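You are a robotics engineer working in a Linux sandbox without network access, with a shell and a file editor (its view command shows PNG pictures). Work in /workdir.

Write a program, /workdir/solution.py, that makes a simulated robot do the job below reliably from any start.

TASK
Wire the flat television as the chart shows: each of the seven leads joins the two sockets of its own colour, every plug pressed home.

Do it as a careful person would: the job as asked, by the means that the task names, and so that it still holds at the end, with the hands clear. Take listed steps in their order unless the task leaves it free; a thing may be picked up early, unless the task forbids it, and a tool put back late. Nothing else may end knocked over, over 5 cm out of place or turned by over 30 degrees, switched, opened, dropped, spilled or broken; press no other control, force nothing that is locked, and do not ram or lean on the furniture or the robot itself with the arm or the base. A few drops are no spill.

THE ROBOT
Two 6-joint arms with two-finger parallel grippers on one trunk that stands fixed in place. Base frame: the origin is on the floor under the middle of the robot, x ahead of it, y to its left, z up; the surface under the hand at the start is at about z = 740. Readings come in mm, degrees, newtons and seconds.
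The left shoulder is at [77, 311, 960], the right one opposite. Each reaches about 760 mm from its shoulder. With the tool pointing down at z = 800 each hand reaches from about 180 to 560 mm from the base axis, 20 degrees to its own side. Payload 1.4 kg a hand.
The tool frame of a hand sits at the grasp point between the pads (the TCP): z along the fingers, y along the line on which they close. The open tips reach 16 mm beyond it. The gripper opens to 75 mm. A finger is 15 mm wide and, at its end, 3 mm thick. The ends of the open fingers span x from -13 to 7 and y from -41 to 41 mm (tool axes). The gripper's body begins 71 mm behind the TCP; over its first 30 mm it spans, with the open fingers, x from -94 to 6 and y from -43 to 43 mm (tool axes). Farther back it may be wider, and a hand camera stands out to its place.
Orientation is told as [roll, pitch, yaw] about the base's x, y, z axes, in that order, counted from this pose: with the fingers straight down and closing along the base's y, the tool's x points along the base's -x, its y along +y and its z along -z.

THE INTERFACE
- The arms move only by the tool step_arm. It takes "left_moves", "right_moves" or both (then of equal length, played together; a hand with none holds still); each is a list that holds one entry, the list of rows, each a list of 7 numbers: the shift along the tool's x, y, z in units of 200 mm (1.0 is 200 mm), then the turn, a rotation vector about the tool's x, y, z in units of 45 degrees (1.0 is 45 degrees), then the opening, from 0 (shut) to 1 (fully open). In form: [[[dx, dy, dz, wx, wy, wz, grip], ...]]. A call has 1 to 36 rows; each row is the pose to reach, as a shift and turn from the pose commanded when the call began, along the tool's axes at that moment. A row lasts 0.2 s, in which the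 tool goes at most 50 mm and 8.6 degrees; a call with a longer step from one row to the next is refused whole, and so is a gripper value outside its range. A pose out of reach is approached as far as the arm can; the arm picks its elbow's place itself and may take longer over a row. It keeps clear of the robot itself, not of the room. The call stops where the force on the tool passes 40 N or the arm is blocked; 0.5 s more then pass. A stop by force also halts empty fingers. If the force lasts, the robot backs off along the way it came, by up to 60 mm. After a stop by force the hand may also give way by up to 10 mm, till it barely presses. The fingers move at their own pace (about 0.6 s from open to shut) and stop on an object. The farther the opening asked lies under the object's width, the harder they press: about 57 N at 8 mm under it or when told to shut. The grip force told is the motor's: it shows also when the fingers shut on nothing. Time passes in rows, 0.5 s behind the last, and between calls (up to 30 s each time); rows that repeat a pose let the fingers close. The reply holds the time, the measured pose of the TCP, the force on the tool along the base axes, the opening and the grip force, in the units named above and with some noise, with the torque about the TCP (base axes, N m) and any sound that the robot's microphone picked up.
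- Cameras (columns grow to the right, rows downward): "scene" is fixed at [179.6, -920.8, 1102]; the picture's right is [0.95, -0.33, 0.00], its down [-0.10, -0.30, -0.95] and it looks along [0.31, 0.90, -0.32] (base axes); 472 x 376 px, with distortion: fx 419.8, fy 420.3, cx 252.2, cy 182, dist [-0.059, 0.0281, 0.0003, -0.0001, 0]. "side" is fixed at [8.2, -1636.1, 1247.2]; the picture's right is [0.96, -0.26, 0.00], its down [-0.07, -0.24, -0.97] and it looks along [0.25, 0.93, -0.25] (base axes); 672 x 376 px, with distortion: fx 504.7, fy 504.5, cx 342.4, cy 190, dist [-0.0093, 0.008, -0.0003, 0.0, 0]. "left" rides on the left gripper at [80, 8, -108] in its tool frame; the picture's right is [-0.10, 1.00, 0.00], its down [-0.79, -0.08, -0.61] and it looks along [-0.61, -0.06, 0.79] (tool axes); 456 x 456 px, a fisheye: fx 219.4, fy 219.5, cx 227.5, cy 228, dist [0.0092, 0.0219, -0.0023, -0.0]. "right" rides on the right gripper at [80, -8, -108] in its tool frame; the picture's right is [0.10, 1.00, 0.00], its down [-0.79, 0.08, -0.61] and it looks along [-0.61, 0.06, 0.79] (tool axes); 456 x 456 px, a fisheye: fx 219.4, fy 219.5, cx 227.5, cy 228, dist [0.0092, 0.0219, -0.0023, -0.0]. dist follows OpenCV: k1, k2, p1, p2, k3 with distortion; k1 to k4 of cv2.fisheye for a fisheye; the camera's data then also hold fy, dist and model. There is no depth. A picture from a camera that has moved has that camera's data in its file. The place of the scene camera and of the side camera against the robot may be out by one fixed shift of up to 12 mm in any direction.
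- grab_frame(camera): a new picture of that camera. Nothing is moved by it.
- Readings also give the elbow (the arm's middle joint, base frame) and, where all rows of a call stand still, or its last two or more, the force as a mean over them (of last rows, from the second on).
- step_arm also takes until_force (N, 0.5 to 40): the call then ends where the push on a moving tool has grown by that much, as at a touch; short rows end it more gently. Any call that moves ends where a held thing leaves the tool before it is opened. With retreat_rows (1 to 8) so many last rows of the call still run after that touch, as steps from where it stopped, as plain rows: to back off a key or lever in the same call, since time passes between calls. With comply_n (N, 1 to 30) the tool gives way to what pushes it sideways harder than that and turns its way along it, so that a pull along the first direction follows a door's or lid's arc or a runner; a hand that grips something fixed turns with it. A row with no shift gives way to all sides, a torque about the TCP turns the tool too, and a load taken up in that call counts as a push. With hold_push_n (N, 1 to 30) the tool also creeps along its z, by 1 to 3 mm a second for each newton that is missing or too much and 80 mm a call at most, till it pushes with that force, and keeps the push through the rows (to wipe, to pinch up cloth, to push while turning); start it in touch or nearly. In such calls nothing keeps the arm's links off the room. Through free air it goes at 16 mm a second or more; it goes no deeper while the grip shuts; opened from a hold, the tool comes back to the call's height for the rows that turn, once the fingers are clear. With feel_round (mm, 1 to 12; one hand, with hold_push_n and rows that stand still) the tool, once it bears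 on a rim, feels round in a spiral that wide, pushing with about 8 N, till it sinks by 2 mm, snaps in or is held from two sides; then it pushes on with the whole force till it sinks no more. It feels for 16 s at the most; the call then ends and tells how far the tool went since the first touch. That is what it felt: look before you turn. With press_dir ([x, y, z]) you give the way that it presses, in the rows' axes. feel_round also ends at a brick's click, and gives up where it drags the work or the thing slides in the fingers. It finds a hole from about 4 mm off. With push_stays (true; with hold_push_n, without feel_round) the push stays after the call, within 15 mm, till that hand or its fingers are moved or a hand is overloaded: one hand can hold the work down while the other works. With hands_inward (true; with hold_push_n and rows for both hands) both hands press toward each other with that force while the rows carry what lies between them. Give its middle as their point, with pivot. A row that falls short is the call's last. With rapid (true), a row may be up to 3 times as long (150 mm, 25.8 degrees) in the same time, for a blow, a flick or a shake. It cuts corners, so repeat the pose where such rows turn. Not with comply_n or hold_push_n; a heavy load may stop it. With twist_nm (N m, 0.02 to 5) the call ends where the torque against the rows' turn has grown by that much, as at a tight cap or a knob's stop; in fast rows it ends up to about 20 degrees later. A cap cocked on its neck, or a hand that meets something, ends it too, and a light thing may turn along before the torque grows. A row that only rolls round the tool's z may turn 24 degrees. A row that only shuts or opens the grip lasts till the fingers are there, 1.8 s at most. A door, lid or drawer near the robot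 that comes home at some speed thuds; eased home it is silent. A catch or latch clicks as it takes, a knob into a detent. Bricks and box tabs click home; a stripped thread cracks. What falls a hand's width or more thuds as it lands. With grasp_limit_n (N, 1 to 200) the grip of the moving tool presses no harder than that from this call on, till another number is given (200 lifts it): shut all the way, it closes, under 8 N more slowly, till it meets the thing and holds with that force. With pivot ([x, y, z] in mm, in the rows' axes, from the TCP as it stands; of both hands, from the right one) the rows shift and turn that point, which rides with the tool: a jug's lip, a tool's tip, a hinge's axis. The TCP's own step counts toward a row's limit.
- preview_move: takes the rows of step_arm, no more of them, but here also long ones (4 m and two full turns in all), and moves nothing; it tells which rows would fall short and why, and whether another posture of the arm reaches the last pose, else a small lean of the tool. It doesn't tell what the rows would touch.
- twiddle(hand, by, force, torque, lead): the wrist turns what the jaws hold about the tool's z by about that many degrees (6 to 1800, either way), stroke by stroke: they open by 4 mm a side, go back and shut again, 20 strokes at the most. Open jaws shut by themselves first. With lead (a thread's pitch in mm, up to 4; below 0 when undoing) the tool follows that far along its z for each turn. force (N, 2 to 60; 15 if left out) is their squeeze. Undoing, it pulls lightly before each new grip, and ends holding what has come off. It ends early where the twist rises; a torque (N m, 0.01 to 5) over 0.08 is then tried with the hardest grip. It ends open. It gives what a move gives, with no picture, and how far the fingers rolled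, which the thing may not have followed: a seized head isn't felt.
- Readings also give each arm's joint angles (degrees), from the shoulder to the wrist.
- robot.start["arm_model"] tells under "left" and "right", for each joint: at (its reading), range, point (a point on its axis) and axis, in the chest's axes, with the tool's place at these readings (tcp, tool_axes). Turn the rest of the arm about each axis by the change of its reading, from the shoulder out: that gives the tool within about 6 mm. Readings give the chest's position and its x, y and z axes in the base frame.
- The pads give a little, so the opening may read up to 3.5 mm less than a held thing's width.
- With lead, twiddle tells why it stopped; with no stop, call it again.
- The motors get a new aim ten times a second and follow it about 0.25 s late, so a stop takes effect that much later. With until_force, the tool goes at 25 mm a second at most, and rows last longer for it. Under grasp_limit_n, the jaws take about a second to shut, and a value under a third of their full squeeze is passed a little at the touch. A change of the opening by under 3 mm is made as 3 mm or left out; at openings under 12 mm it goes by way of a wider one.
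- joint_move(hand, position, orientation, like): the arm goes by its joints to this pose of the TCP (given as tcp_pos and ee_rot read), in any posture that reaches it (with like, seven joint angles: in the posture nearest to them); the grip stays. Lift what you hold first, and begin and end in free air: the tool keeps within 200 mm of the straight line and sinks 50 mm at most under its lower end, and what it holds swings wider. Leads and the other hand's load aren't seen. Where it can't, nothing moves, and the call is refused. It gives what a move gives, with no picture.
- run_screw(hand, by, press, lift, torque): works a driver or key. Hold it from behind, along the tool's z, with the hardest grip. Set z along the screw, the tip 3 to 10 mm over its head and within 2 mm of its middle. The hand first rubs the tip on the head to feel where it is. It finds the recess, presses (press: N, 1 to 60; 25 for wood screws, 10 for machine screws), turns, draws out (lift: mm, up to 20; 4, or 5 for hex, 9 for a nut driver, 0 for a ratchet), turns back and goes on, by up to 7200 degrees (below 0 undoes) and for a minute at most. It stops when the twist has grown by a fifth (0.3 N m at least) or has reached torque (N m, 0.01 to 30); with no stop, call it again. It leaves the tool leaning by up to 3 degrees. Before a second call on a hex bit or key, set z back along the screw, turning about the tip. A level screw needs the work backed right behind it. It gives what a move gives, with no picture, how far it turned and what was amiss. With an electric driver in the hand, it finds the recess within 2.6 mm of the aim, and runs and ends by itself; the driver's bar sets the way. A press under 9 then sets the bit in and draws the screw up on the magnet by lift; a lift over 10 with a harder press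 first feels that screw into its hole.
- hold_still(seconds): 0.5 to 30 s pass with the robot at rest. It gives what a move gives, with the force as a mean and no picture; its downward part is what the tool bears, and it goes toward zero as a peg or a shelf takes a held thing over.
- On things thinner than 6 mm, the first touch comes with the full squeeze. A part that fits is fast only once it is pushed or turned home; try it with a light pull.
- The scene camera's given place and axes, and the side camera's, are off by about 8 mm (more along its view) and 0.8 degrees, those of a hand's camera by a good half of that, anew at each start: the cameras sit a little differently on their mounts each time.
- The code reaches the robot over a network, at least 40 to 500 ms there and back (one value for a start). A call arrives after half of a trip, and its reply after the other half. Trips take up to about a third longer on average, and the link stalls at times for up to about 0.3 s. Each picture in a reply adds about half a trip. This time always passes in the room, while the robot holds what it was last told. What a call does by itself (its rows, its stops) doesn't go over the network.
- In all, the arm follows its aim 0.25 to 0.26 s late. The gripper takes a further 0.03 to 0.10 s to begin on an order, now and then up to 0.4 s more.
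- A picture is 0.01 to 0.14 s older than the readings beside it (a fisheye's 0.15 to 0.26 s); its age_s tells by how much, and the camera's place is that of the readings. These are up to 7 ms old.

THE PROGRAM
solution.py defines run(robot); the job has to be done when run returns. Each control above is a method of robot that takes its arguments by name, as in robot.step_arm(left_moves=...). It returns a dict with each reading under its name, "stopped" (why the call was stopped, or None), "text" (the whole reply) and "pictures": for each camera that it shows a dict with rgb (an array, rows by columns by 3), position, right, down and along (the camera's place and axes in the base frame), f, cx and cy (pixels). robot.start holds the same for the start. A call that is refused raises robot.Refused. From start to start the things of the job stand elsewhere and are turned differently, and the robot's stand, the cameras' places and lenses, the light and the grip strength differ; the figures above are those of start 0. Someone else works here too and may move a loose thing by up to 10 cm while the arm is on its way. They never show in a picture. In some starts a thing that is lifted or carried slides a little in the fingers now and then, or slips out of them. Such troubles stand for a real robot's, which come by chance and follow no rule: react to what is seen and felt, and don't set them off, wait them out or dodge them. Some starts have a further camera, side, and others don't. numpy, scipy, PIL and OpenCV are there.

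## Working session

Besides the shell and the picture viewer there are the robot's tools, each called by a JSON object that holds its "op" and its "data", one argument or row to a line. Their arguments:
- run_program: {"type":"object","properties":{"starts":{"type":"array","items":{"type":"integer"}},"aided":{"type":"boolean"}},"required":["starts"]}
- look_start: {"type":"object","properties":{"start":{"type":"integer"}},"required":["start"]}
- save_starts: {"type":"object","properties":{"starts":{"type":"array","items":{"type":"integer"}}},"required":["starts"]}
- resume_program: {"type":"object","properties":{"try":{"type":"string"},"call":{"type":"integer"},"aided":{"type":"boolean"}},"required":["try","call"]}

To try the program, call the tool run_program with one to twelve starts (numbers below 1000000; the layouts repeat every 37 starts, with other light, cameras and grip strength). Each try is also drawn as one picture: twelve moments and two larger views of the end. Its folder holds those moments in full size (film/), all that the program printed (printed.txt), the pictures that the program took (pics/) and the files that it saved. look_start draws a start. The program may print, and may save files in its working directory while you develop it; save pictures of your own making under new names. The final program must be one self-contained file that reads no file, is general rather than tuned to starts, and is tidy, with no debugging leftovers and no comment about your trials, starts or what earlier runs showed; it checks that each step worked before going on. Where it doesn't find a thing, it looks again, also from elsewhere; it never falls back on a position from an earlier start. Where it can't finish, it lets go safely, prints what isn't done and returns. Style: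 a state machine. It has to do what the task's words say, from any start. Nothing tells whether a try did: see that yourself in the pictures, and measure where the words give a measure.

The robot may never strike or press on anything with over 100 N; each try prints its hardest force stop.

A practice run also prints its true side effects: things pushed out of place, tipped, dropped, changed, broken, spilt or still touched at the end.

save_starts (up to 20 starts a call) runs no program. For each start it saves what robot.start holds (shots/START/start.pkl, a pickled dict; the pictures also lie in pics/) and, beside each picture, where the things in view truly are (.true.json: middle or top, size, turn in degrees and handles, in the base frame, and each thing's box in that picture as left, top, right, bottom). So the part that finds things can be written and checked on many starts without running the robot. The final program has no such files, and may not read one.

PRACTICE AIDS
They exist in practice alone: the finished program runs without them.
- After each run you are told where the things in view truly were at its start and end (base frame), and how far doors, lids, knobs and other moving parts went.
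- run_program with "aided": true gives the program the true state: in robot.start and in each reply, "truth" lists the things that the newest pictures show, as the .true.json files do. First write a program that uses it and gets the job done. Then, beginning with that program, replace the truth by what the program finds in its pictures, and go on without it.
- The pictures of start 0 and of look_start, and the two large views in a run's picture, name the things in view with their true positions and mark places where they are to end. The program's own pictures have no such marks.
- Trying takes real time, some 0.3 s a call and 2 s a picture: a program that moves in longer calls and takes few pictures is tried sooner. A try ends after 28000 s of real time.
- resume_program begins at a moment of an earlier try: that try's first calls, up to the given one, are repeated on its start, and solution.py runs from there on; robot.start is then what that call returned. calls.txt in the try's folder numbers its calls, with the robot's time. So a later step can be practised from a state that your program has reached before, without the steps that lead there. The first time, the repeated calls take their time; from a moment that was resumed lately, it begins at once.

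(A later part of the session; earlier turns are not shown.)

```bash
cd /workdir && cat src/f_job.py
```

```text
# ---------------------------------------------------------------- the job

CABLE_GAP, NARROW_GAP, WIDE_GAP = (0.25, 4.5), (10.5, 13.6), (13.6, 16.8)
TIP_PINCH_GAP = 2.15
BLUR_DEPTH = 4.0
MOST_SETBACKS, SETBACKS_PER_TURN = 24, 8

# Each go at a socket: how far behind and beside the slot's middle the tip lands, and how far the plug leans.
NARROW_LANDINGS = ((5, 2.6, LEAN), (7, 2.2, LEAN + 3), (3, 2.6, LEAN + 3), (9, 2.6, LEAN + 5), (5, 3.5, LEAN + 5), (1, 2.6, LEAN))
WIDE_LANDINGS = ((5.5, 4, LEAN + 2), (8.5, 4, LEAN + 2), (2.5, 4, LEAN + 5), (6, 4, LEAN - 4), (6, 4, LEAN + 9), (11, 4, LEAN))
# Each push on a plug that has entered: the force, and the leans and spins through which the plug is rocked.
PUSHES = ((22, [(0, 0, 0)]), (24, [(0, 0, 5), (0, 0, -5), (0, 0, 0)]), (28, [(-4, 0, 0), (4, 3, 0), (0, -3, 0)]),
          (32, [(0, 0, 8), (0, 0, -8), (0, 0, 0)]), (37, [(0, 0, 0)]))


class Job(Cell):
    """The state machine: each state is a method that does one step, checks it, and returns the next state."""

    def __init__(self, robot):
        super().__init__(robot)
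        self.order, self.lies, self.hand, self.berth, self.seen_tv = [], {}, None, None, None
        self.setbacks, self.grudges = Counter(), Counter()
        self.failed, self.in_a_row, self.fallen, self.decoys = None, 0, set(), []

    def run(self):
        state = self.survey
        while state:
            try:
                state, done = state(), state
                if done not in (self.decide, self.recover, self.straighten):
                    self.in_a_row = 0
            except (Setback, self.arms.robot.Refused) as setback:
                print(f"{self.colour or 'start'}, {state.__name__}: {setback}")
                self.setbacks[self.colour] += 1
                self.failed, self.in_a_row = state, self.in_a_row + 1
                state = self.recover if self.setbacks[self.colour] < MOST_SETBACKS + 6 else None
        missing = [colour for colour in SOCKETS if not self.wired(colour)]
        print(f"Not wired: {', '.join(missing)}." if missing else "All seven leads are wired.")

    def wired(self, colour):
        return {(colour, 0), (colour, 1)} <= self.room.seated

    # ---- looking round and deciding

    def survey(self):
        """Calibrate cameras and arms on the television, find the leads, and settle their order."""
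        arms, room = self.arms, self.room
        for hand in HANDS:
            arms.jump(hand, PARK[hand])
        for hand in HANDS:
            arms.grip(hand, FULL_OPEN)
            for x in (330, 420, 500):
                if arms.calibrate(hand):
                    break
                self.look_at(hand, (x, 480 * SIDE[hand], TABLE_Z), 330)
        sightings = []
        for hand in HANDS:
            side = SIDE[hand]
            for yaw, pitch, distance, aside in ((0, 5, 360, 0), (-45, 20, 270, 0), (15, 0, 250, 70), (-90, 25, 230, -50),
                                                (-85, 45, 190, 0)):
                known = any(seen[0] == hand for seen in sightings)
                view = self.look_at(hand, put(room.tv, [(0, aside * side, 0)])[0], distance, yaw * side, pitch)
                tv, found = find_tv(view, room.tv, 15 if known else 80)
                if found > 0.6:
                    sightings.append((hand, arms.joints(hand) - arms.offset[hand], inv(view.tool) @ tv))
                    offsets, room.tv = fit_offsets(sightings, tv)
                    arms.correct(offsets)
        if min(sum(seen[0] == hand for seen in sightings) for hand in HANDS) < 3:
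            raise Setback("the television was not seen well enough")
        scores = dict.fromkeys(SOCKETS, 0.45)
        for x in (290, 500):
            middle = place(room.tv)[1]
            self.travel({hand: self.viewpoint(hand, (x, middle + 340 * SIDE[hand], TABLE_Z), 360) for hand in HANDS})
            for view in [arms.look(hand) for hand in HANDS]:
                for colour in (colour for colour in SOCKETS if scores[colour] < 0.9):
                    path, score = find_lead(view, colour, room.on_table)
                    if score > scores[colour]:
                        scores[colour], self.lies[colour] = score, path.mean(0)
        self.order = plan_order(room)
        return self.decide

    def nearer(self, point):
        return "left" if point[1] > place(self.room.tv)[1] else "right"

    def decide(self):
        """Choose the lead, the way to wire it and the next step, from what is seated and what is held."""
        if not self.holds:
            waiting = self.waiting()
            if self.arms.heard["pop"] or not waiting:
                self.colour = None
                return self.inspect
            colour = min(waiting, key=lambda colour: self.setbacks[colour] // SETBACKS_PER_TURN)
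            self.colour, self.in_a_row = colour, self.in_a_row * (colour == self.colour)
        choices = [(cost + effort + self.grudges[first.name] + self.grudges[second.name], *step)
                   for cost, first, second in wirings(self.room, self.colour) for effort, *step in self.steps(first, second)]
        cost, step, self.hand, self.berth = min(choices, key=lambda choice: choice[0], default=(np.inf, None, None, None))
        return self.lay_down if cost > 8 and self.holds else step

    def waiting(self):
        return [colour for colour in self.order if not self.wired(colour) and self.setbacks[colour] < MOST_SETBACKS]

    def steps(self, first, second):
        """The step, if any, that leads on to this wiring: the effort still to come, the step, its hand and its berth."""
        holds, helper = self.holds, OTHER[first.hand]
        if first.key in self.room.seated:
            if second.hand in holds:
                return [(0, self.seat, second.hand, second)] if holds[second.hand].suits(second.hold) else []
            if holds:
                return [(0, self.take_stub, second.hand, second)] if holds[OTHER[second.hand]].stub else []
            return [(0, self.unplug, first.hand, first)]
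        berths = {second.hand: second, first.hand: first}
        if not holds:
            feeder = None if helper in berths else helper
            return [(-0.3 * (feeder == self.nearer(self.lies.get(self.colour, X))), self.fetch, feeder, first)]
        takers = [hand for hand in HANDS if hand not in holds]
        takers += [hand for hand in holds if not holds[hand].suits(berths[hand].hold if hand in berths else Hold.on_cable())]
        if not takers:
            return [(0, self.seat, first.hand, first)]
        hand, effort = takers[0], 0.3 * len(takers)
        if hand not in berths or first.steep and helper in takers:
            return [(effort + 0.3 * (hand in berths), self.hand_over, hand, first)]
        return [(effort, self.take_stub if first.steep else self.take_hanging, hand, berths[hand])]

    # ---- fetching a lead

    def locate(self):
        """Find the lead at hand; returns the hand on that side, its view, the lead's course, and the ground under it."""
        room, colour, best = self.room, self.colour, (0.0,)
        beside = [flat_ground(np.array([x, place(room.tv)[1] + side * y, 0]))
                  for y in (300, 480) for x in (290, 500) for side in (1, -1)]
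        spots = [*beside, *put(room.tv, [(0, 90, 0), (0, -90, 0)])]
        if colour in self.lies:
            spots = sorted([self.lies[colour] - 30 * X, *spots], key=lambda spot: norm(spot - self.lies[colour]))
        if colour not in self.fallen:
            spots.sort(key=lambda spot: room.off_tv(spot) < -20)
        alike = put(room.tv, [(*xy, 0) for name, pair in SOCKETS.items() if HUES.get(name) == HUES.get(colour) for xy in pair])

        def anywhere(points):
            free = norm(points[..., None, :] - alike).min(-1) > 17
            return free & (room.on_table(points) | (room.off_tv(points) < 40))

        for count, spot in enumerate(spots):
            hand = self.nearer(spot)
            self.arms.opening[hand] = FULL_OPEN
            view = self.look_at(hand, room.ground(spot), 320)
            searches = [(room.on_table, flat_ground)] + [(anywhere, room.ground)] * bool(room.off_tv(spot) < (60 if colour in self.fallen else -20))
            for allowed, ground in searches:
                path, score = find_lead(view, colour, allowed, ground, True, self.decoys)
                best = max(best, (score, hand, view, path, ground), key=lambda found: found[0])
            if best[0] > max(0.74 - 0.04 * count, 0.5):
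                break
        if best[0] < 0.35:
            self.decoys.clear()
            raise Setback("the lead was not found")
        self.lies[colour] = best[3].mean(0)
        return best[1:]

    def plan_pick(self, hand, view, path):
        """The best grip on a lying cable near the plug at the start of its course: cost, tool pose and hold."""
        room = self.room
        step, flip, pitch = (a.ravel() for a in np.meshgrid(np.arange(6, 11), (0, 180), np.arange(-24, 37, 6.0)))
        yaw = heading(path[step + 1] - path[step - 1]) + flip
        corner = np.clip(pitch / 2, -5, 5)[:, None] * X + 15.5 * Z
        tool = shift(path[step] - 4 * Z) @ attitude(yaw, pitch) @ shift(-corner)
        holds = [Hold.on_cable(90 + p - f, s * TRACE_STEP) for s, f, p in zip(step, flip, pitch)]
        swaps = np.array([1 if self.hand == OTHER[hand] else hold.hidden * (2 if self.hand else 1.5) for hold in holds])
        posture = Posture.at(hand, tool, 20)
        footprint = put(shift(path[step]) @ turn(Z, yaw), [(x, y, 0) for x in (-9, -3, 3, 9) for y in range(-15, 16, 3)])
        beside_tv = (room.clearance(posture.balls, False) - RADII).min(-1)
        beside_sockets = posture.distance(put(room.tv, [(*xy, -5) for pair in SOCKETS.values() for xy in pair]), 11)
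        cost = (room.strain(posture, 12, FINGERS) + room.strain(Posture.at(hand, shift(0, 0, 60) @ tool, 20))
                + 3 * lack(np.where(room.off_tv(path[step]) < 0, beside_sockets, beside_tv), 6)
                + 1.5 * np.tanh(clutter(view, self.colour, footprint).sum(-1) / 2) + 0.3 * swaps
                + np.square(pitch / 40) + np.square((step * TRACE_STEP - STUB) / 35)
                + 0.1 * self.in_a_row * RANDOM.normal(size=len(step)))
        best = np.argmin(cost)
        return cost[best], tool[best], holds[best], path

    def fetch(self):
        """Pinch the lead's cable just behind a plug and lift it."""
        arms = self.arms
        hand, view, whole, ground = self.locate()
        picks = [(*self.plan_pick(hand, view, path), hand) for path in (whole, whole[::-1]) for hand in HANDS]
        cost, tool, hold, whole, hand = min(picks, key=lambda pick: pick[0])
        if cost > 6:
            self.decoys += [whole[0], whole[-1]]
            raise Setback("the lead lies out of reach")
        arms.opening[hand] = 20
        self.travel({hand: shift(0, 0, 70) @ tool, OTHER[hand]: PARK[OTHER[hand]]})
        away = arms.run_up(hand, tool, shift(0, 0, 20) @ tool)
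        arms.close_in(hand, shift(0, 0, 35) @ tool, away)
        view = arms.look(hand)
        path, score = find_lead(view, self.colour, lambda points: norm(points - whole[0]) < 28, ground, False)
        if score < 0.4:
            self.decoys.append(whole[0])
            raise Setback("the lead is no longer there")
        _, tool, hold, _ = self.plan_pick(hand, view, path)
        arms.close_in(hand, shift(0, 0, 3) @ tool, away)
        arms.push(hand, (shift(0, 0, -1) @ tool, place(tool), -7 * Z, 3))
        arms.grip(hand, 0)
        arms.glide(hand, shift(0, 0, 5) @ tool, shift(0, 0, 25) @ tool, step=12)
        if not CABLE_GAP[0] < arms.gap(hand) < (TIP_PINCH_GAP if self.in_a_row < 2 else CABLE_GAP[1]):
            arms.glide(hand, shift(0, 0, 6) @ tool)
            arms.grip(hand, 20)
            raise Setback("the cable is not well between the fingers")
        self.holds[hand], self.decoys = hold, []
        over = (whole[-1] - whole[0]) * [0.55, 0.55, 0] + 230 * Z

        def lifted(x):
            return shift(x[:, :3] + over + place(tool)) @ attitude(heading(-tool[:3, 0]), x[:, 3])

        def cost(x):
            return self.room.strain(Posture.at(hand, lifted(x), 2)) + np.square(x / [200, 200, 60, 150]).sum(-1)

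        x, _ = optimise(cost, np.zeros(4), np.array([50, 50, 15, 20.0]), 100)
        self.travel({hand: lifted(x[None])[0]}, load=False)
        self.measure_stub(hand)
        return self.decide

    def seek(self, view, plug, *spreads):
        """The plug's pose in a picture, or None; it is sought more widely till it fits well."""
        best = 0.4, None
        for spread in spreads:
            if best[0] < 0.62:
                best = max(best, find_plug(view, self.colour, plug, spread)[::-1], key=lambda fit: fit[0])
        return best[1]

    def measure_stub(self, hand):
        """Look at the plug next to the fingers that hold the cable; returns its pose."""
        hold, tool = self.holds[hand], self.arms.tool(hand)
        if not hold.hidden:
            plug = self.seek(self.arms.look(hand), hold.near(tool), (9, 9, 6, 14, 14, 60), (18, 18, 12, 28, 28, 60))
            if plug is not None:
                self.holds[hand] = Hold.on_cable(hold.tilt, 1.01 * norm(place(inv(tool) @ plug) - CABLE_POINT))
                return plug
        return hold.near(tool)

    # ---- from hand to hand

    def spot(self, hand, plug, plane, *spreads):
        """The plug's pose in a new picture, and the normal of the plane in which the picture shows its axis to lie.

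        One picture hardly shows how the axis tilts within that plane; the plane from another side settles it.
        """
        view = self.arms.look(hand)
        plug = self.seek(view, plug, *spreads)
        if plug is None:
            raise Setback("the plug is not where it should be")
        axis = plug[:3, 2]
        normal = unit(np.cross(place(plug) - view.eye, axis))
        if plane is not None and norm(np.cross(normal, plane)) > 0.4:
            line = unit(np.cross(normal, plane))
            tilt = turn(np.cross(axis, line * np.sign(line @ axis)), np.degrees(1))
            plug = frame((tilt @ plug)[:3, :3], place(plug))
        return plug, normal

    def meet(self, hand, wanted, near):
        """Bring the hands together till the free one is just short of its grip; returns the plug's pose and plane."""
        arms, holder, seen = self.arms, OTHER[hand], None
        wide, close = [(18, 18, 18, 14, 14, 60), (30, 30, 30, 25, 25, 60)], [(8, 8, 6, 8, 8, 25), (16, 16, 14, 18, 18, 60)]
        for limit in np.arange(0.8, 1.7, 0.1):
            cost, tool, plug, grip = self.plan_offer(holder, wanted, near, seen)
            if cost > 5:
                break
            if hand in self.holds:
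                self.lower(hand, tool)
            arms.opening[hand] = TAKE_GAP
            self.travel({holder: tool, hand: grip @ shift(0, 0, -70)})
            arms.call("hold_still", seconds=1.5)
            seen, plane = (self.measure_stub(holder), None) if near else self.spot(hand, plug, None, *wide)
< truncated lines 271-311 >
...P if wanted.wide else NARROW_GAP
        if low < arms.gap(hand) < high:
            self.holds[hand] = hold
            if wanted.stub or self.measure_grasp(hand, arms.look(hand), wanted, 1.0):
                return
        self.let_go(hand, TAKE_GAP)
        raise Setback("the grip did not close well")

    def measure_grasp(self, hand, view, wanted, doubt):
        """Find how the plug sits in the fingers; returns whether it can be seated like that.

        Its distance from the camera and its tilt show poorly, so they only change as far as they are in doubt.
        """
        hold, tilt = self.holds[hand], doubt ** 2 / 3
        spread = (doubt, 0.5, 2, 0.7, tilt, 0.7) if wanted.wide else (0.5, doubt, 2, tilt, 0.7, 0.7)
        prior = shift(place(hold.plug) * [1, 0, 1]) @ turn(Y, hold.tilt) @ turn(Z, 0 if wanted.wide else 90)
        plug, found = find_plug(view, self.colour, view.tool @ prior, spread)
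        if doubt < 1 and (found < 0.3 or norm(place(plug) - place(view.tool @ prior)) > 2):
            return self.measure_grasp(hand, view, wanted, 3.0)
        if found < 0.25:
            return False
        self.holds[hand] = hold = Hold(inv(view.tool) @ plug)
        error = place(inv(wanted.plug) @ hold.plug)
        slack = 0 if doubt == 1 else 3
        return -5.5 - slack < error[2] < 6 + slack and norm(error[:2]) < 7 + slack and abs(hold.tilt - wanted.tilt) < 11 + 3 * slack

    def let_go(self, hand, opening):
        """Open a hand and draw it back."""
        self.holds.pop(hand, None)
        if self.arms.opening[hand] != opening:
            self.arms.grip(hand, opening)
        tool = self.arms.tool(hand)
        self.arms.glide(hand, tool @ shift(0, 0, -20), tool @ shift(0, 0, -45), step=15)

    def lower(self, hand, tool):
        """Let one hand's end of the lead down till it hangs from the other hand, which goes to this pose."""
        self.travel({OTHER[hand]: tool, hand: self.plan_stretch(hand, tool, False)[0]})
        self.let_go(hand, TAKE_GAP)
        self.setbacks[self.colour] += 0.5

    def straighten(self):
        """Take a plug that was offered too askew by a flat grip, pull the kinks out of its cable, and let go again."""
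        hand, near = self.hand, self.failed == self.take_stub
        self.take(hand, Hold.on_plug(False, 78), near)
        pose, pull = self.plan_stretch(hand, self.arms.tool(OTHER[hand]), near)
        self.arms.glide(hand, pose, shift(pull) @ pose, pose, step=10)
        self.let_go(hand, TAKE_GAP)
        return self.decide

    def hand_over(self):
        """A hand pinches the cable above the plug that hangs from the other hand."""
        self.take(self.hand, Hold.on_cable(), False)
        self.measure_stub(self.hand)
        return self.decide

    def take_hanging(self):
        """A hand takes the plug that hangs from the other hand."""
        self.take(self.hand, self.berth.hold, False)
        return self.decide

    def take_stub(self):
        """A hand takes the plug next to the helper's fingers, which draw out from between its own and let go."""
        arms, helper = self.arms, OTHER[self.hand]
        self.take(self.hand, self.berth.hold, True)
        tool = arms.tool(helper)
        for back in (18, 30, 42):
            arms.glide(helper, tool @ shift(back ** 2 / 80, 0, -back), step=6)
            arms.grip(helper, 13)
            if arms.gap(helper) > 9.5:
                break
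            arms.grip(helper, 0)
        self.let_go(helper, 13)
        return self.decide

    # ---- seating a plug

    def track(self, hand):
        """Take a picture close to the television, and find the television in it anew."""
        view = self.arms.look(hand)
        tv, found = view.fit(TV_SHARP.outline, self.seen_tv, self.seen_tv, [10, 10, 10, 3, 3, 3], (6, 4, 3, 2, 2, 1.5))
        if found < 0.5:
            tv, found = max((tv, found), track_tv(view, self.room.tv, 5, 1.2), key=lambda fit: fit[1])
        if found < 0.42:
            moved, score = find_tv(view, self.room.tv, 80)
            x, y, *_, yaw = untwist(inv(self.room.tv) @ moved)
            if score > 0.6 and np.hypot(x, y) + 3 * abs(yaw) > 12:
                self.room.tv = self.room.tv @ shift(x, y, 0) @ turn(Z, yaw)
                raise Setback("the television has been moved")
        if found < 0.35:
            raise Setback("the sockets cannot be made out")
        self.seen_tv = tv
        return view

    def sight(self):
        """Look at the held plug and its socket; returns the tip's place at the mouth.

        How far off the tip is, is the least certain; so also the height at which it shows over the slot's middle.
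        """
        berth = self.berth
        view = self.track(berth.hand)
        if not self.measure_grasp(berth.hand, view, berth.hold, 0.05):
            raise Setback("the plug has shifted in the fingers")
        tip = put(view.tool @ self.holds[berth.hand].plug, [PLUG_TIP * Z])[0]
        # Blur makes the plug look smaller, and so farther off against the sockets, than it is.
        self.seen_tv = shift(BLUR_DEPTH * unit(tip - view.eye)) @ self.seen_tv
        tip, eye = put(inv(berth.mouth(self.seen_tv)), [tip, view.eye])
        return tip, tip[2] - tip[0] * (tip - eye)[2] / (tip - eye)[0]

    def tool_for(self, tip, *leans):
        return self.berth.plug(self.seen_tv, np.array(tip, float), *leans) @ inv(self.holds[self.berth.hand].plug)

    def bear(self, *stages):
        """Press the tip through stages, each (place at the mouth, leans, force, rows); returns whether it has snapped."""
        mouth = self.berth.mouth(self.seen_tv)
        self.arms.push(self.berth.hand, *((self.tool_for(tip, *leans), put(mouth, [tip])[0], mouth[:3, :3] @ force, rows)
                                          for tip, leans, force, rows in stages))
        return self.arms.heard["snap"] > 0

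    def land(self, aim, leans):
        """Set the leaning plug's tip down on a point of the socket's mouth; returns whether it could be steered there."""
        hand, tool = self.berth.hand, self.tool_for(aim, *leans)
        away = self.arms.run_up(hand, tool, shift(0, 0, 10) @ tool)
        for height in (9, 7, 7, 7, 7):
            self.arms.close_in(hand, self.tool_for(aim + height * Z, *leans), away)
            miss = norm((self.sight()[0] - aim - height * Z) / [3, 2.2, 3])
            if miss < 1:
                break
        if miss < 2.5:
            self.arms.close_in(hand, self.tool_for(aim, *leans), away)
        return miss < 2.5

    def enter(self, aim, leans):
        """Slide the tongue's low corner into a corner of the slot and stand the plug up; returns whether it is in."""
        across, along = self.berth.cornering(np.sign(leans[1]))
        halfway, upright = aim * (Y if self.berth.hold.wide else X), np.multiply(along, (0.6, 0.5, 1.3))
        if self.bear((aim, leans, (1, np.sign(leans[1]), -6), 2), (halfway, leans, across, 5), (-1.5 * Z, leans, along, 5),
                     (-1.5 * Z, leans, along, 1), (-3 * Z, (), upright, 7)):
            return True
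        tip, height = self.sight()
        return abs(tip[1]) < 1.6 and abs(tip[0]) < 6 and height < 0.8

    def press(self):
        """Push the entered plug, ever harder and rocking it a little; returns whether it has snapped home."""
        home, thrust = (SEAT_HEIGHT - PLUG_TIP) * Z, self.berth.thrust(self.seen_tv)[1]
        for force, rocking in PUSHES:
            if self.arms.heard["snap"] or self.bear(*((home, leans, force * thrust, 4) for leans in rocking)):
                break
        return self.bear((home, (), 4 * thrust, 3), (home, (), thrust, 1))

    def seat(self):
        """Bring the held plug to its socket and press it home."""
        arms, berth = self.arms, self.berth
        hand, helper, sides = berth.hand, OTHER[berth.hand], berth.sides(self.room)
        self.seen_tv, arms.heard["snap"] = self.room.tv, 0
        self.travel({hand: self.tool_for(HOVER * Z, LEAN, sides[0]),
                     helper: self.plan_escort(berth, sides) if helper in self.holds else PARK[helper]})
        arms.glide(hand, self.tool_for(35 * Z, LEAN, sides[0]))
        self.sight()
        for count, (back, aside, lean) in enumerate(WIDE_LANDINGS if berth.hold.wide else NARROW_LANDINGS):
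            side = sides[-(count % 3 == 2)]
            aim = np.array([-back, -aside * np.sign(side), 0.5])
            if self.land(aim, (lean, side)) and self.enter(aim, (lean, side)) and self.press():
                return self.release
            tool = arms.tool(hand)
            arms.glide(hand, tool, shift(0, 0, 12) @ tool, shift(0, 0, 24) @ tool, step=10)
        raise Setback("the plug does not go in")

    def release(self):
        """Let go of the plug that has snapped home."""
        self.room.seated.add(self.berth.key)
        self.let_go(self.hand, 26)
        self.rise(self.hand)
        return self.decide

    def rise(self, hand):
        """Lift a hand out from among the cables; where one holds it back, go down again and try from a little aside."""
        arms = self.arms
        low = shift(0, 0, 15) @ arms.tool(hand)
        for aside in 45 * level(heading(low[:3, 2]) + np.array([0, 0, 90, -90, 180])) * [[0], [1], [1], [1], [1]]:
            foot = shift(aside) @ low
            top = shift(0, 0, 60) @ foot
            arms.glide(hand, foot, top)
            if norm(put(arms.tool(hand), [0 * Z, CAMERA]) - put(top, [0 * Z, CAMERA])).max() < 28 or inverse(hand, top)[1] < 0:
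                break
            arms.glide(hand, foot, low)

    # ---- setbacks and the end

    def unplug(self):
        """Pull the lead's seated plug out again, as the way to get hold of its loose end."""
        arms, berth = self.arms, self.berth
        hand, self.seen_tv = berth.hand, self.room.tv
        arms.opening[hand] = 32
        tool = berth.seated(self.seen_tv) @ inv(berth.hold.plug)
        self.travel({hand: tool @ shift(0, 0, -55), OTHER[hand]: PARK[OTHER[hand]]})
        away = arms.run_up(hand, tool, tool @ shift(0, 0, -16))
        for back in (28, 10, 0):
            self.track(hand)
            tool = berth.seated(self.seen_tv) @ inv(berth.hold.plug) @ shift(-1, 0, 2)
            arms.close_in(hand, tool @ shift(0, 0, -back), away)
        arms.grip(hand, 0)
        tool, (low, high) = arms.tool(hand), WIDE_GAP if berth.hold.wide else NARROW_GAP
        for force in (18, 23, 28, 33, 38) if low < arms.gap(hand) < high else ():
            arms.push(hand, (tool, place(tool @ berth.hold.plug), force * Z, 5))
            if arms.heard.pop("pop", 0):
                self.room.seated.discard(berth.key)
                self.holds[hand] = Hold(berth.hold.plug)
                arms.glide(hand, shift(0, 0, 110) @ tool)
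                self.measure_grasp(hand, arms.look(hand), berth.hold, 3.0)
                return self.decide
        arms.glide(hand, tool)
        self.let_go(hand, 32)
        raise Setback("the plug does not come out")

    def lay_down(self):
        """Let go of the lead; unless one end is seated, put it down on the table on the side of the hand that holds it."""
        hand = max(self.holds, key=lambda hand: self.holds[hand].stub)
        if OTHER[hand] in self.holds:
            self.lower(OTHER[hand], self.plan_offer(hand, Hold.on_cable(), False, None)[1])
        if self.anchors():
            self.let_go(hand, 26)
            return self.decide
        x, y, _ = place(self.room.tv)
        end, way = np.array([max(x - 50, 300), y + 285 * SIDE[hand], TABLE_Z]), level(35 * SIDE[hand])
        course = [shift(end + out * way + up * Z) @ attitude(heading(way), pitch)
                  for out, up, pitch in ((220, 250, 45), (220, 190, 40), (140, 120, 25), (65, 60, 8), (0, 25, 0))]
        self.travel({hand: course[0], OTHER[hand]: PARK[OTHER[hand]]})
        self.arms.glide(hand, *course[1:])
        self.let_go(hand, 26)
        self.lies[self.colour] = end + 80 * way
        return self.decide

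    def recover(self):
        """Take stock of what is still held and step back; the longer a step fails, the further back it starts again."""
        arms, failed = self.arms, self.failed
        if not self.order:
            return self.survey if self.in_a_row < 4 else self.finish
        if failed in (self.take_stub, self.straighten) and len(self.holds) == 2 and min(map(arms.gap, HANDS)) > CABLE_GAP[0]:
            self.let_go(self.hand, TAKE_GAP)
        for hand in HANDS:
            tool = arms.tool(hand)
            if hand in self.holds and arms.gap(hand) < CABLE_GAP[0]:
                del self.holds[hand]
                self.lies[self.colour] = self.room.ground(place(tool))
                self.fallen.add(self.colour)
            if failed == self.seat and arms.heard["snap"] and hand == self.berth.hand:
                return self.release
            if hand not in self.holds and arms.opening[hand] < 20:
                arms.grip(hand, 26)
            if self.room.clearance(place(tool)) < 45:
                self.rise(hand)
            elif hand not in self.holds and failed not in (self.fetch, self.recover):
                arms.glide(hand, tool @ shift(0, 0, -45))
        if failed in (self.take_hanging, self.take_stub, self.seat, self.unplug):
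            self.grudges[self.berth.name] += 0.25
        for hand, hold in self.holds.items():
            fumbled = failed == self.seat and hand == self.hand and self.in_a_row >= 2
            hold.spoilt |= not hold.stub and (fumbled or arms.gap(hand) < NARROW_GAP[0])
        if self.holds and (self.in_a_row >= (6 if self.anchors() else 4) or self.setbacks[self.colour] >= MOST_SETBACKS):
            return self.lay_down
        askew = failed == self.take_stub and self.in_a_row % 2 or failed == self.take_hanging and self.in_a_row == 2
        return self.straighten if askew and list(self.holds) == [OTHER[self.hand]] else self.decide

    def inspect(self):
        """Look over the seated plugs, at the end and after the sound of one that came out."""
        self.arms.heard["pop"], doubtful = 0, set(self.room.seated)
        for side, yaw, pitch in product((1, -1), (0, -60), (10, 35)):
            hand = next((hand for hand in HANDS[::side] if hand not in self.holds), None)
            keys = [key for key in doubtful if side * SOCKETS[key[0]][key[1]][1] > -50]
            if hand and keys:
                self.arms.opening[hand], self.seen_tv = FULL_OPEN, self.room.tv
                target = np.mean([place(self.room.socket(*key)) for key in keys], 0)
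                self.look_at(hand, target, 240, yaw * SIDE[hand], pitch)
                view = self.track(hand)
                doubtful -= {key for key in doubtful if is_plugged(view, key[0], self.seen_tv @ shift(*SOCKETS[key[0]][key[1]], 0))}
        self.room.seated -= doubtful
        return self.decide if self.holds or self.waiting() else self.finish

    def finish(self):
        self.travel(PARK)
        return None
```

```bash
cd /workdir && sed -n 268,315p src/f_job.py; cat src/z_run.py; cat src/d_move.py
```

```text
            self.travel({holder: tool, hand: grip @ shift(0, 0, -70)})
            arms.call("hold_still", seconds=1.5)
            seen, plane = (self.measure_stub(holder), None) if near else self.spot(hand, plug, None, *wide)
            cost, grip = self.plan_grip(hand, wanted, seen, near)
            if cost > limit + 0.2:
                continue
            if plane is None or abs(plane @ grip[:3, 1]) > 0.75:
                self.travel({hand: self.plan_glance(hand, seen, grip)})
                seen, plane = self.spot(hand, seen, plane, *close)
            self.travel({hand: grip @ shift(0, 0, -45)})
            seen, _ = self.spot(hand, seen, plane, *close)
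            cost, grip = self.plan_grip(hand, wanted, seen, near)
            if cost < limit and norm(untwist(inv(arms.tool(hand)) @ grip)[3:]) < 35:
                return seen, plane
        raise Setback("the hands cannot meet at the plug")

    def take(self, hand, wanted, near):
        """Steer the open fingers to a grip on, or behind, a plug that the other hand offers, and shut them."""
        arms = self.arms
        plug, plane = self.meet(hand, wanted, near)
        goal, target = self.plan_grip(hand, wanted, plug, near)[1], wanted.target(plug)
        tolerance, deeper = np.array([5, 6, 2.5] if wanted.stub else [2, 3, 2]), 2 * Z * bool(wanted.stub)
        for back in (26, 12, 0, 0, 0, 0):
            better = self.plan_grip(hand, wanted, plug, near)[1]
            if back and norm(untwist(inv(goal) @ better)[3:]) < 30:
                goal = better
            if back or norm(wanted.target(plug) - target) < 9:
                target = wanted.target(plug)
            elif not near:
                # The gripper's body has met the cable; laid flatter, it stands back from it.
                goal = goal @ turn(Y, -3)
            goal = wanted.centred(goal, target) @ shift(deeper)
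            if inverse(hand, goal)[1] < 2:
                raise Setback("the plug is out of reach")
            arms.close_in(hand, goal @ shift(0, 0, -back), arms.run_up(hand, goal, goal @ shift(0, 0, -16)))
            plug, _ = self.spot(hand, plug, plane, (6, 6, 5, 3, 3, 12 + back / 2), (12, 12, 9, 9, 9, 30))
            miss = norm((put(inv(arms.tool(hand)), [wanted.target(plug)])[0] + deeper - wanted.point) / tolerance)
            if not back and miss < 1.2:
                break
        if miss > 3.5:
            raise Setback("the plug gives way to the fingers")
        hold = wanted if wanted.stub else Hold(inv(arms.tool(hand)) @ plug)
        arms.grip(hand, 0)
        low, high = CABLE_GAP if wanted.stub else WIDE_GAP if wanted.wide else NARROW_GAP
        if low < arms.gap(hand) < high:
            self.holds[hand] = hold
            if wanted.stub or self.measure_grasp(hand, arms.look(hand), wanted, 1.0):
                return


def run(robot):
    Job(robot).run()
# ---------------------------------------------------------------- moving

FRICTION = np.array([0.4, 1.1, 0.8, 0.8, 0.8, 0.6])
PLAY = np.array([0.6, 0.8, 0.8, 1.5, 1.3, 2.0])
SAG = np.array([0, -0.5, -0.3, 0.2, 0, 0])
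FULL_OPEN = 75.0
PARK = {hand: shift(300, 430 * SIDE[hand], 1020) @ DOWN for hand in HANDS}


class Setback(Exception):
    """A step did not work out; the state machine looks again and decides anew."""


def read_pose(reading, hand):
    rot = Rotation.from_euler("xyz", reading[hand + "_ee_rot"], degrees=True).as_matrix()
    return frame(rot, reading[hand + "_tcp_pos"]) @ DOWN


def picture_pose(picture):
    u, _, v = np.linalg.svd(np.array([picture["right"], picture["down"], picture["along"]], float).T)
    return frame(u @ v, picture["position"])


def table_colour(view):
    """The colour that a neutral grey as bright as the table has in this picture."""
    pixels = view.rgb[view.free[..., 0] > 0]
    red, blue = (pixels[:, i] / (pixels[:, 1] + 1) for i in (0, 2))
    pixels = pixels[(red > 0.8) & (red < 1.15) & (blue > 0.78) & (blue < 1.12)]
    return np.median(pixels[pixels[:, 1] >= np.percentile(pixels[:, 1], 60)], 0) / TABLE_TINT


class Arms:
    """Both arms, commanded in joint angles, and their cameras."""

    def __init__(self, robot):
        self.robot, self.reading, self.heard = robot, robot.start, Counter()
        self.offset = {hand: np.zeros(6) for hand in HANDS}
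        self.aim = {hand: self.joints(hand) for hand in HANDS}
        self.opening = {hand: FULL_OPEN for hand in HANDS}
        self.sag = {hand: SAG.copy() for hand in HANDS}
        self.mount = {hand: inv(read_pose(robot.start, hand)) @ picture_pose(robot.start["pictures"][hand])
                      for hand in HANDS}
        self.balance = {hand: np.ones(3) for hand in HANDS}

    def joints(self, hand):
        return inverse(hand, read_pose(self.reading, hand))[0] + self.offset[hand]

    def tool(self, hand):
        return forward(hand, self.joints(hand))

    def gap(self, hand):
        return self.reading[hand + "_finger_gap"]

    def correct(self, offsets):
        """From now on, count each arm's joint angles with these offsets to its readings."""
        for hand in HANDS:
            self.aim[hand] = self.aim[hand] + offsets[hand] - self.offset[hand]
        self.offset = offsets

    def call(self, control, **arguments):
        """Use one of the robot's controls, and note the sounds that its reply tells of."""
        reply = getattr(self.robot, control)(**arguments)
        lines = [line for line in reply["text"].split("\n") if "heard" in line]
        self.heard.update(sound for line in lines for sound in ("snap", "pop") if sound in line)
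        return reply

    def look(self, hand):
        self.picture = self.call("grab_frame", camera=hand)["pictures"][hand]
        return View(self.picture, self.tool(hand), self.mount[hand], self.gap(hand), self.balance[hand])

    def calibrate(self, hand):
        """Find a camera's colour cast and its place on the hand; it has to look at the table."""
        self.balance[hand] = np.ones(3)
        self.balance[hand] = table_colour(self.look(hand))
        view = View(self.picture, self.tool(hand), self.mount[hand], self.gap(hand), self.balance[hand])
        mount, found = calibrate_mount(view, self.mount[hand])
        if found > 0.6:
            self.mount[hand] = mount
        return found > 0.6

    def jump(self, hand, pose):
        """Go to a pose, as the readings count it, by an absolute command, which later steps count from."""
        angles = Rotation.from_matrix((pose @ DOWN)[:3, :3]).as_euler("xyz", degrees=True)
        self.reading = self.call("joint_move", hand=hand, position=place(pose).tolist(), orientation=angles.tolist(),
                                 like=list(self.reading[hand + "_joint angles"]))
        self.aim[hand] = inverse(hand, pose)[0] + self.offset[hand]

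    def stay(self, hand):
        """Tell an arm to stay where it has got to, since a move that was cut short leaves its aim unknown."""
        self.aim[hand] = self.joints(hand)
        with suppress(self.robot.Refused):
            self.jump(hand, forward(hand, np.clip(self.joints(hand) - self.offset[hand], JOINT_LOW + 2, JOINT_HIGH - 2)))

    def play(self, rows, firm=False):
        """Send rows of joint aims, equally many for each hand named; a firm move may be cut short."""
        for first in range(0, len(next(iter(rows.values()))), 36):
            moves, last = {}, {}
            for hand, aims in rows.items():
                aims = np.clip(aims[first:first + 36] - self.offset[hand], JOINT_LOW + 1, JOINT_HIGH - 1)
                steps = inv(forward(hand, self.aim[hand] - self.offset[hand])) @ forward(hand, aims)
                moves[hand + "_moves"] = [[[*map(float, untwist(step) / ([200] * 3 + [45] * 3)),
                                            self.opening[hand] / FULL_OPEN] for step in steps]]
                last[hand] = aims[-1] + self.offset[hand]
            self.reading = self.call("step_arm", **moves)
            self.aim.update(last)
            stopped = self.reading["stopped"] or "hand out of reach" in self.reading["text"] and "out of reach"
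            if stopped:
                for hand in rows:
                    self.stay(hand)
                if firm and "left the tool" not in stopped and "other arm" not in stopped:
                    return
                raise Setback(f"a move was stopped ({stopped})")

    def sweep(self, stations, step=36.0, hold=1, firm=False):
        """Pass through joint angles, in step for the hands named, in rows that the robot accepts."""
        rows = {hand: [self.aim[hand]] for hand in stations}
        for goals in zip(*stations.values()):
            goals, count = {hand: goal + self.sag[hand] for hand, goal in zip(stations, goals)}, 1
            for hand, goal in goals.items():
                poses = forward(hand, np.linspace(rows[hand][-1], goal, 5))
                hops = np.array([untwist(hop) for hop in inv(poses[:-1]) @ poses[1:]])
                count = max(count, np.ceil(4 * max(norm(hops[:, :3]).max() / step, norm(hops[:, 3:]).max() / 7.6)))
            for hand, goal in goals.items():
                rows[hand] += list(np.linspace(rows[hand][-1], goal, int(count) + 1)[1:])
        self.play({hand: aims[1:] + aims[-1:] * hold for hand, aims in rows.items()}, firm)

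    def glide(self, hand, *poses, step=25.0):
        self.sweep({hand: list(inverse(hand, np.array(poses))[0])}, step, firm=True)

    def run_up(self, hand, pose, start):
        """The joint steps from a pose back to a start, each long enough to take up the joint's play."""
        away = inverse(hand, start)[0] - inverse(hand, pose)[0]
        return np.where(away < 0, -1, 1) * np.maximum(np.abs(away), PLAY)

    def close_in(self, hand, pose, away):
        """Reach a pose closely: back off, then creep up, so that friction acts the same way each time."""
        goal, drag = inverse(hand, pose)[0], -np.sign(away) * FRICTION
        creep = [goal + drag + away * share for share in (0.85, 0.6, 0.38, 0.2, 0.08, 0)]
        self.sweep({hand: [goal + away - drag] * 2 + creep}, 20, hold=2)
        self.sag[hand] = np.clip(self.sag[hand] + 0.6 * (goal - self.joints(hand)), SAG - 2.5 * PLAY, SAG + 2.5 * PLAY)

    def push(self, hand, *stages):
        """Lead the soft joints beyond poses, so that the hand presses; a stage is (pose, point, force, rows)."""
        aims = [self.aim[hand] - self.sag[hand]]
        for pose, point, force, rows in stages:
            q = inverse(hand, pose)[0]
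            aims += list(np.linspace(aims[-1], q + pressing(hand, q, point, force), rows + 1)[1:])
        self.sweep({hand: aims[1:]}, hold=2, firm=True)

    def grip(self, hand, opening):
        self.opening[hand] = opening
        self.play({hand: [self.aim[hand]] * 6})
```

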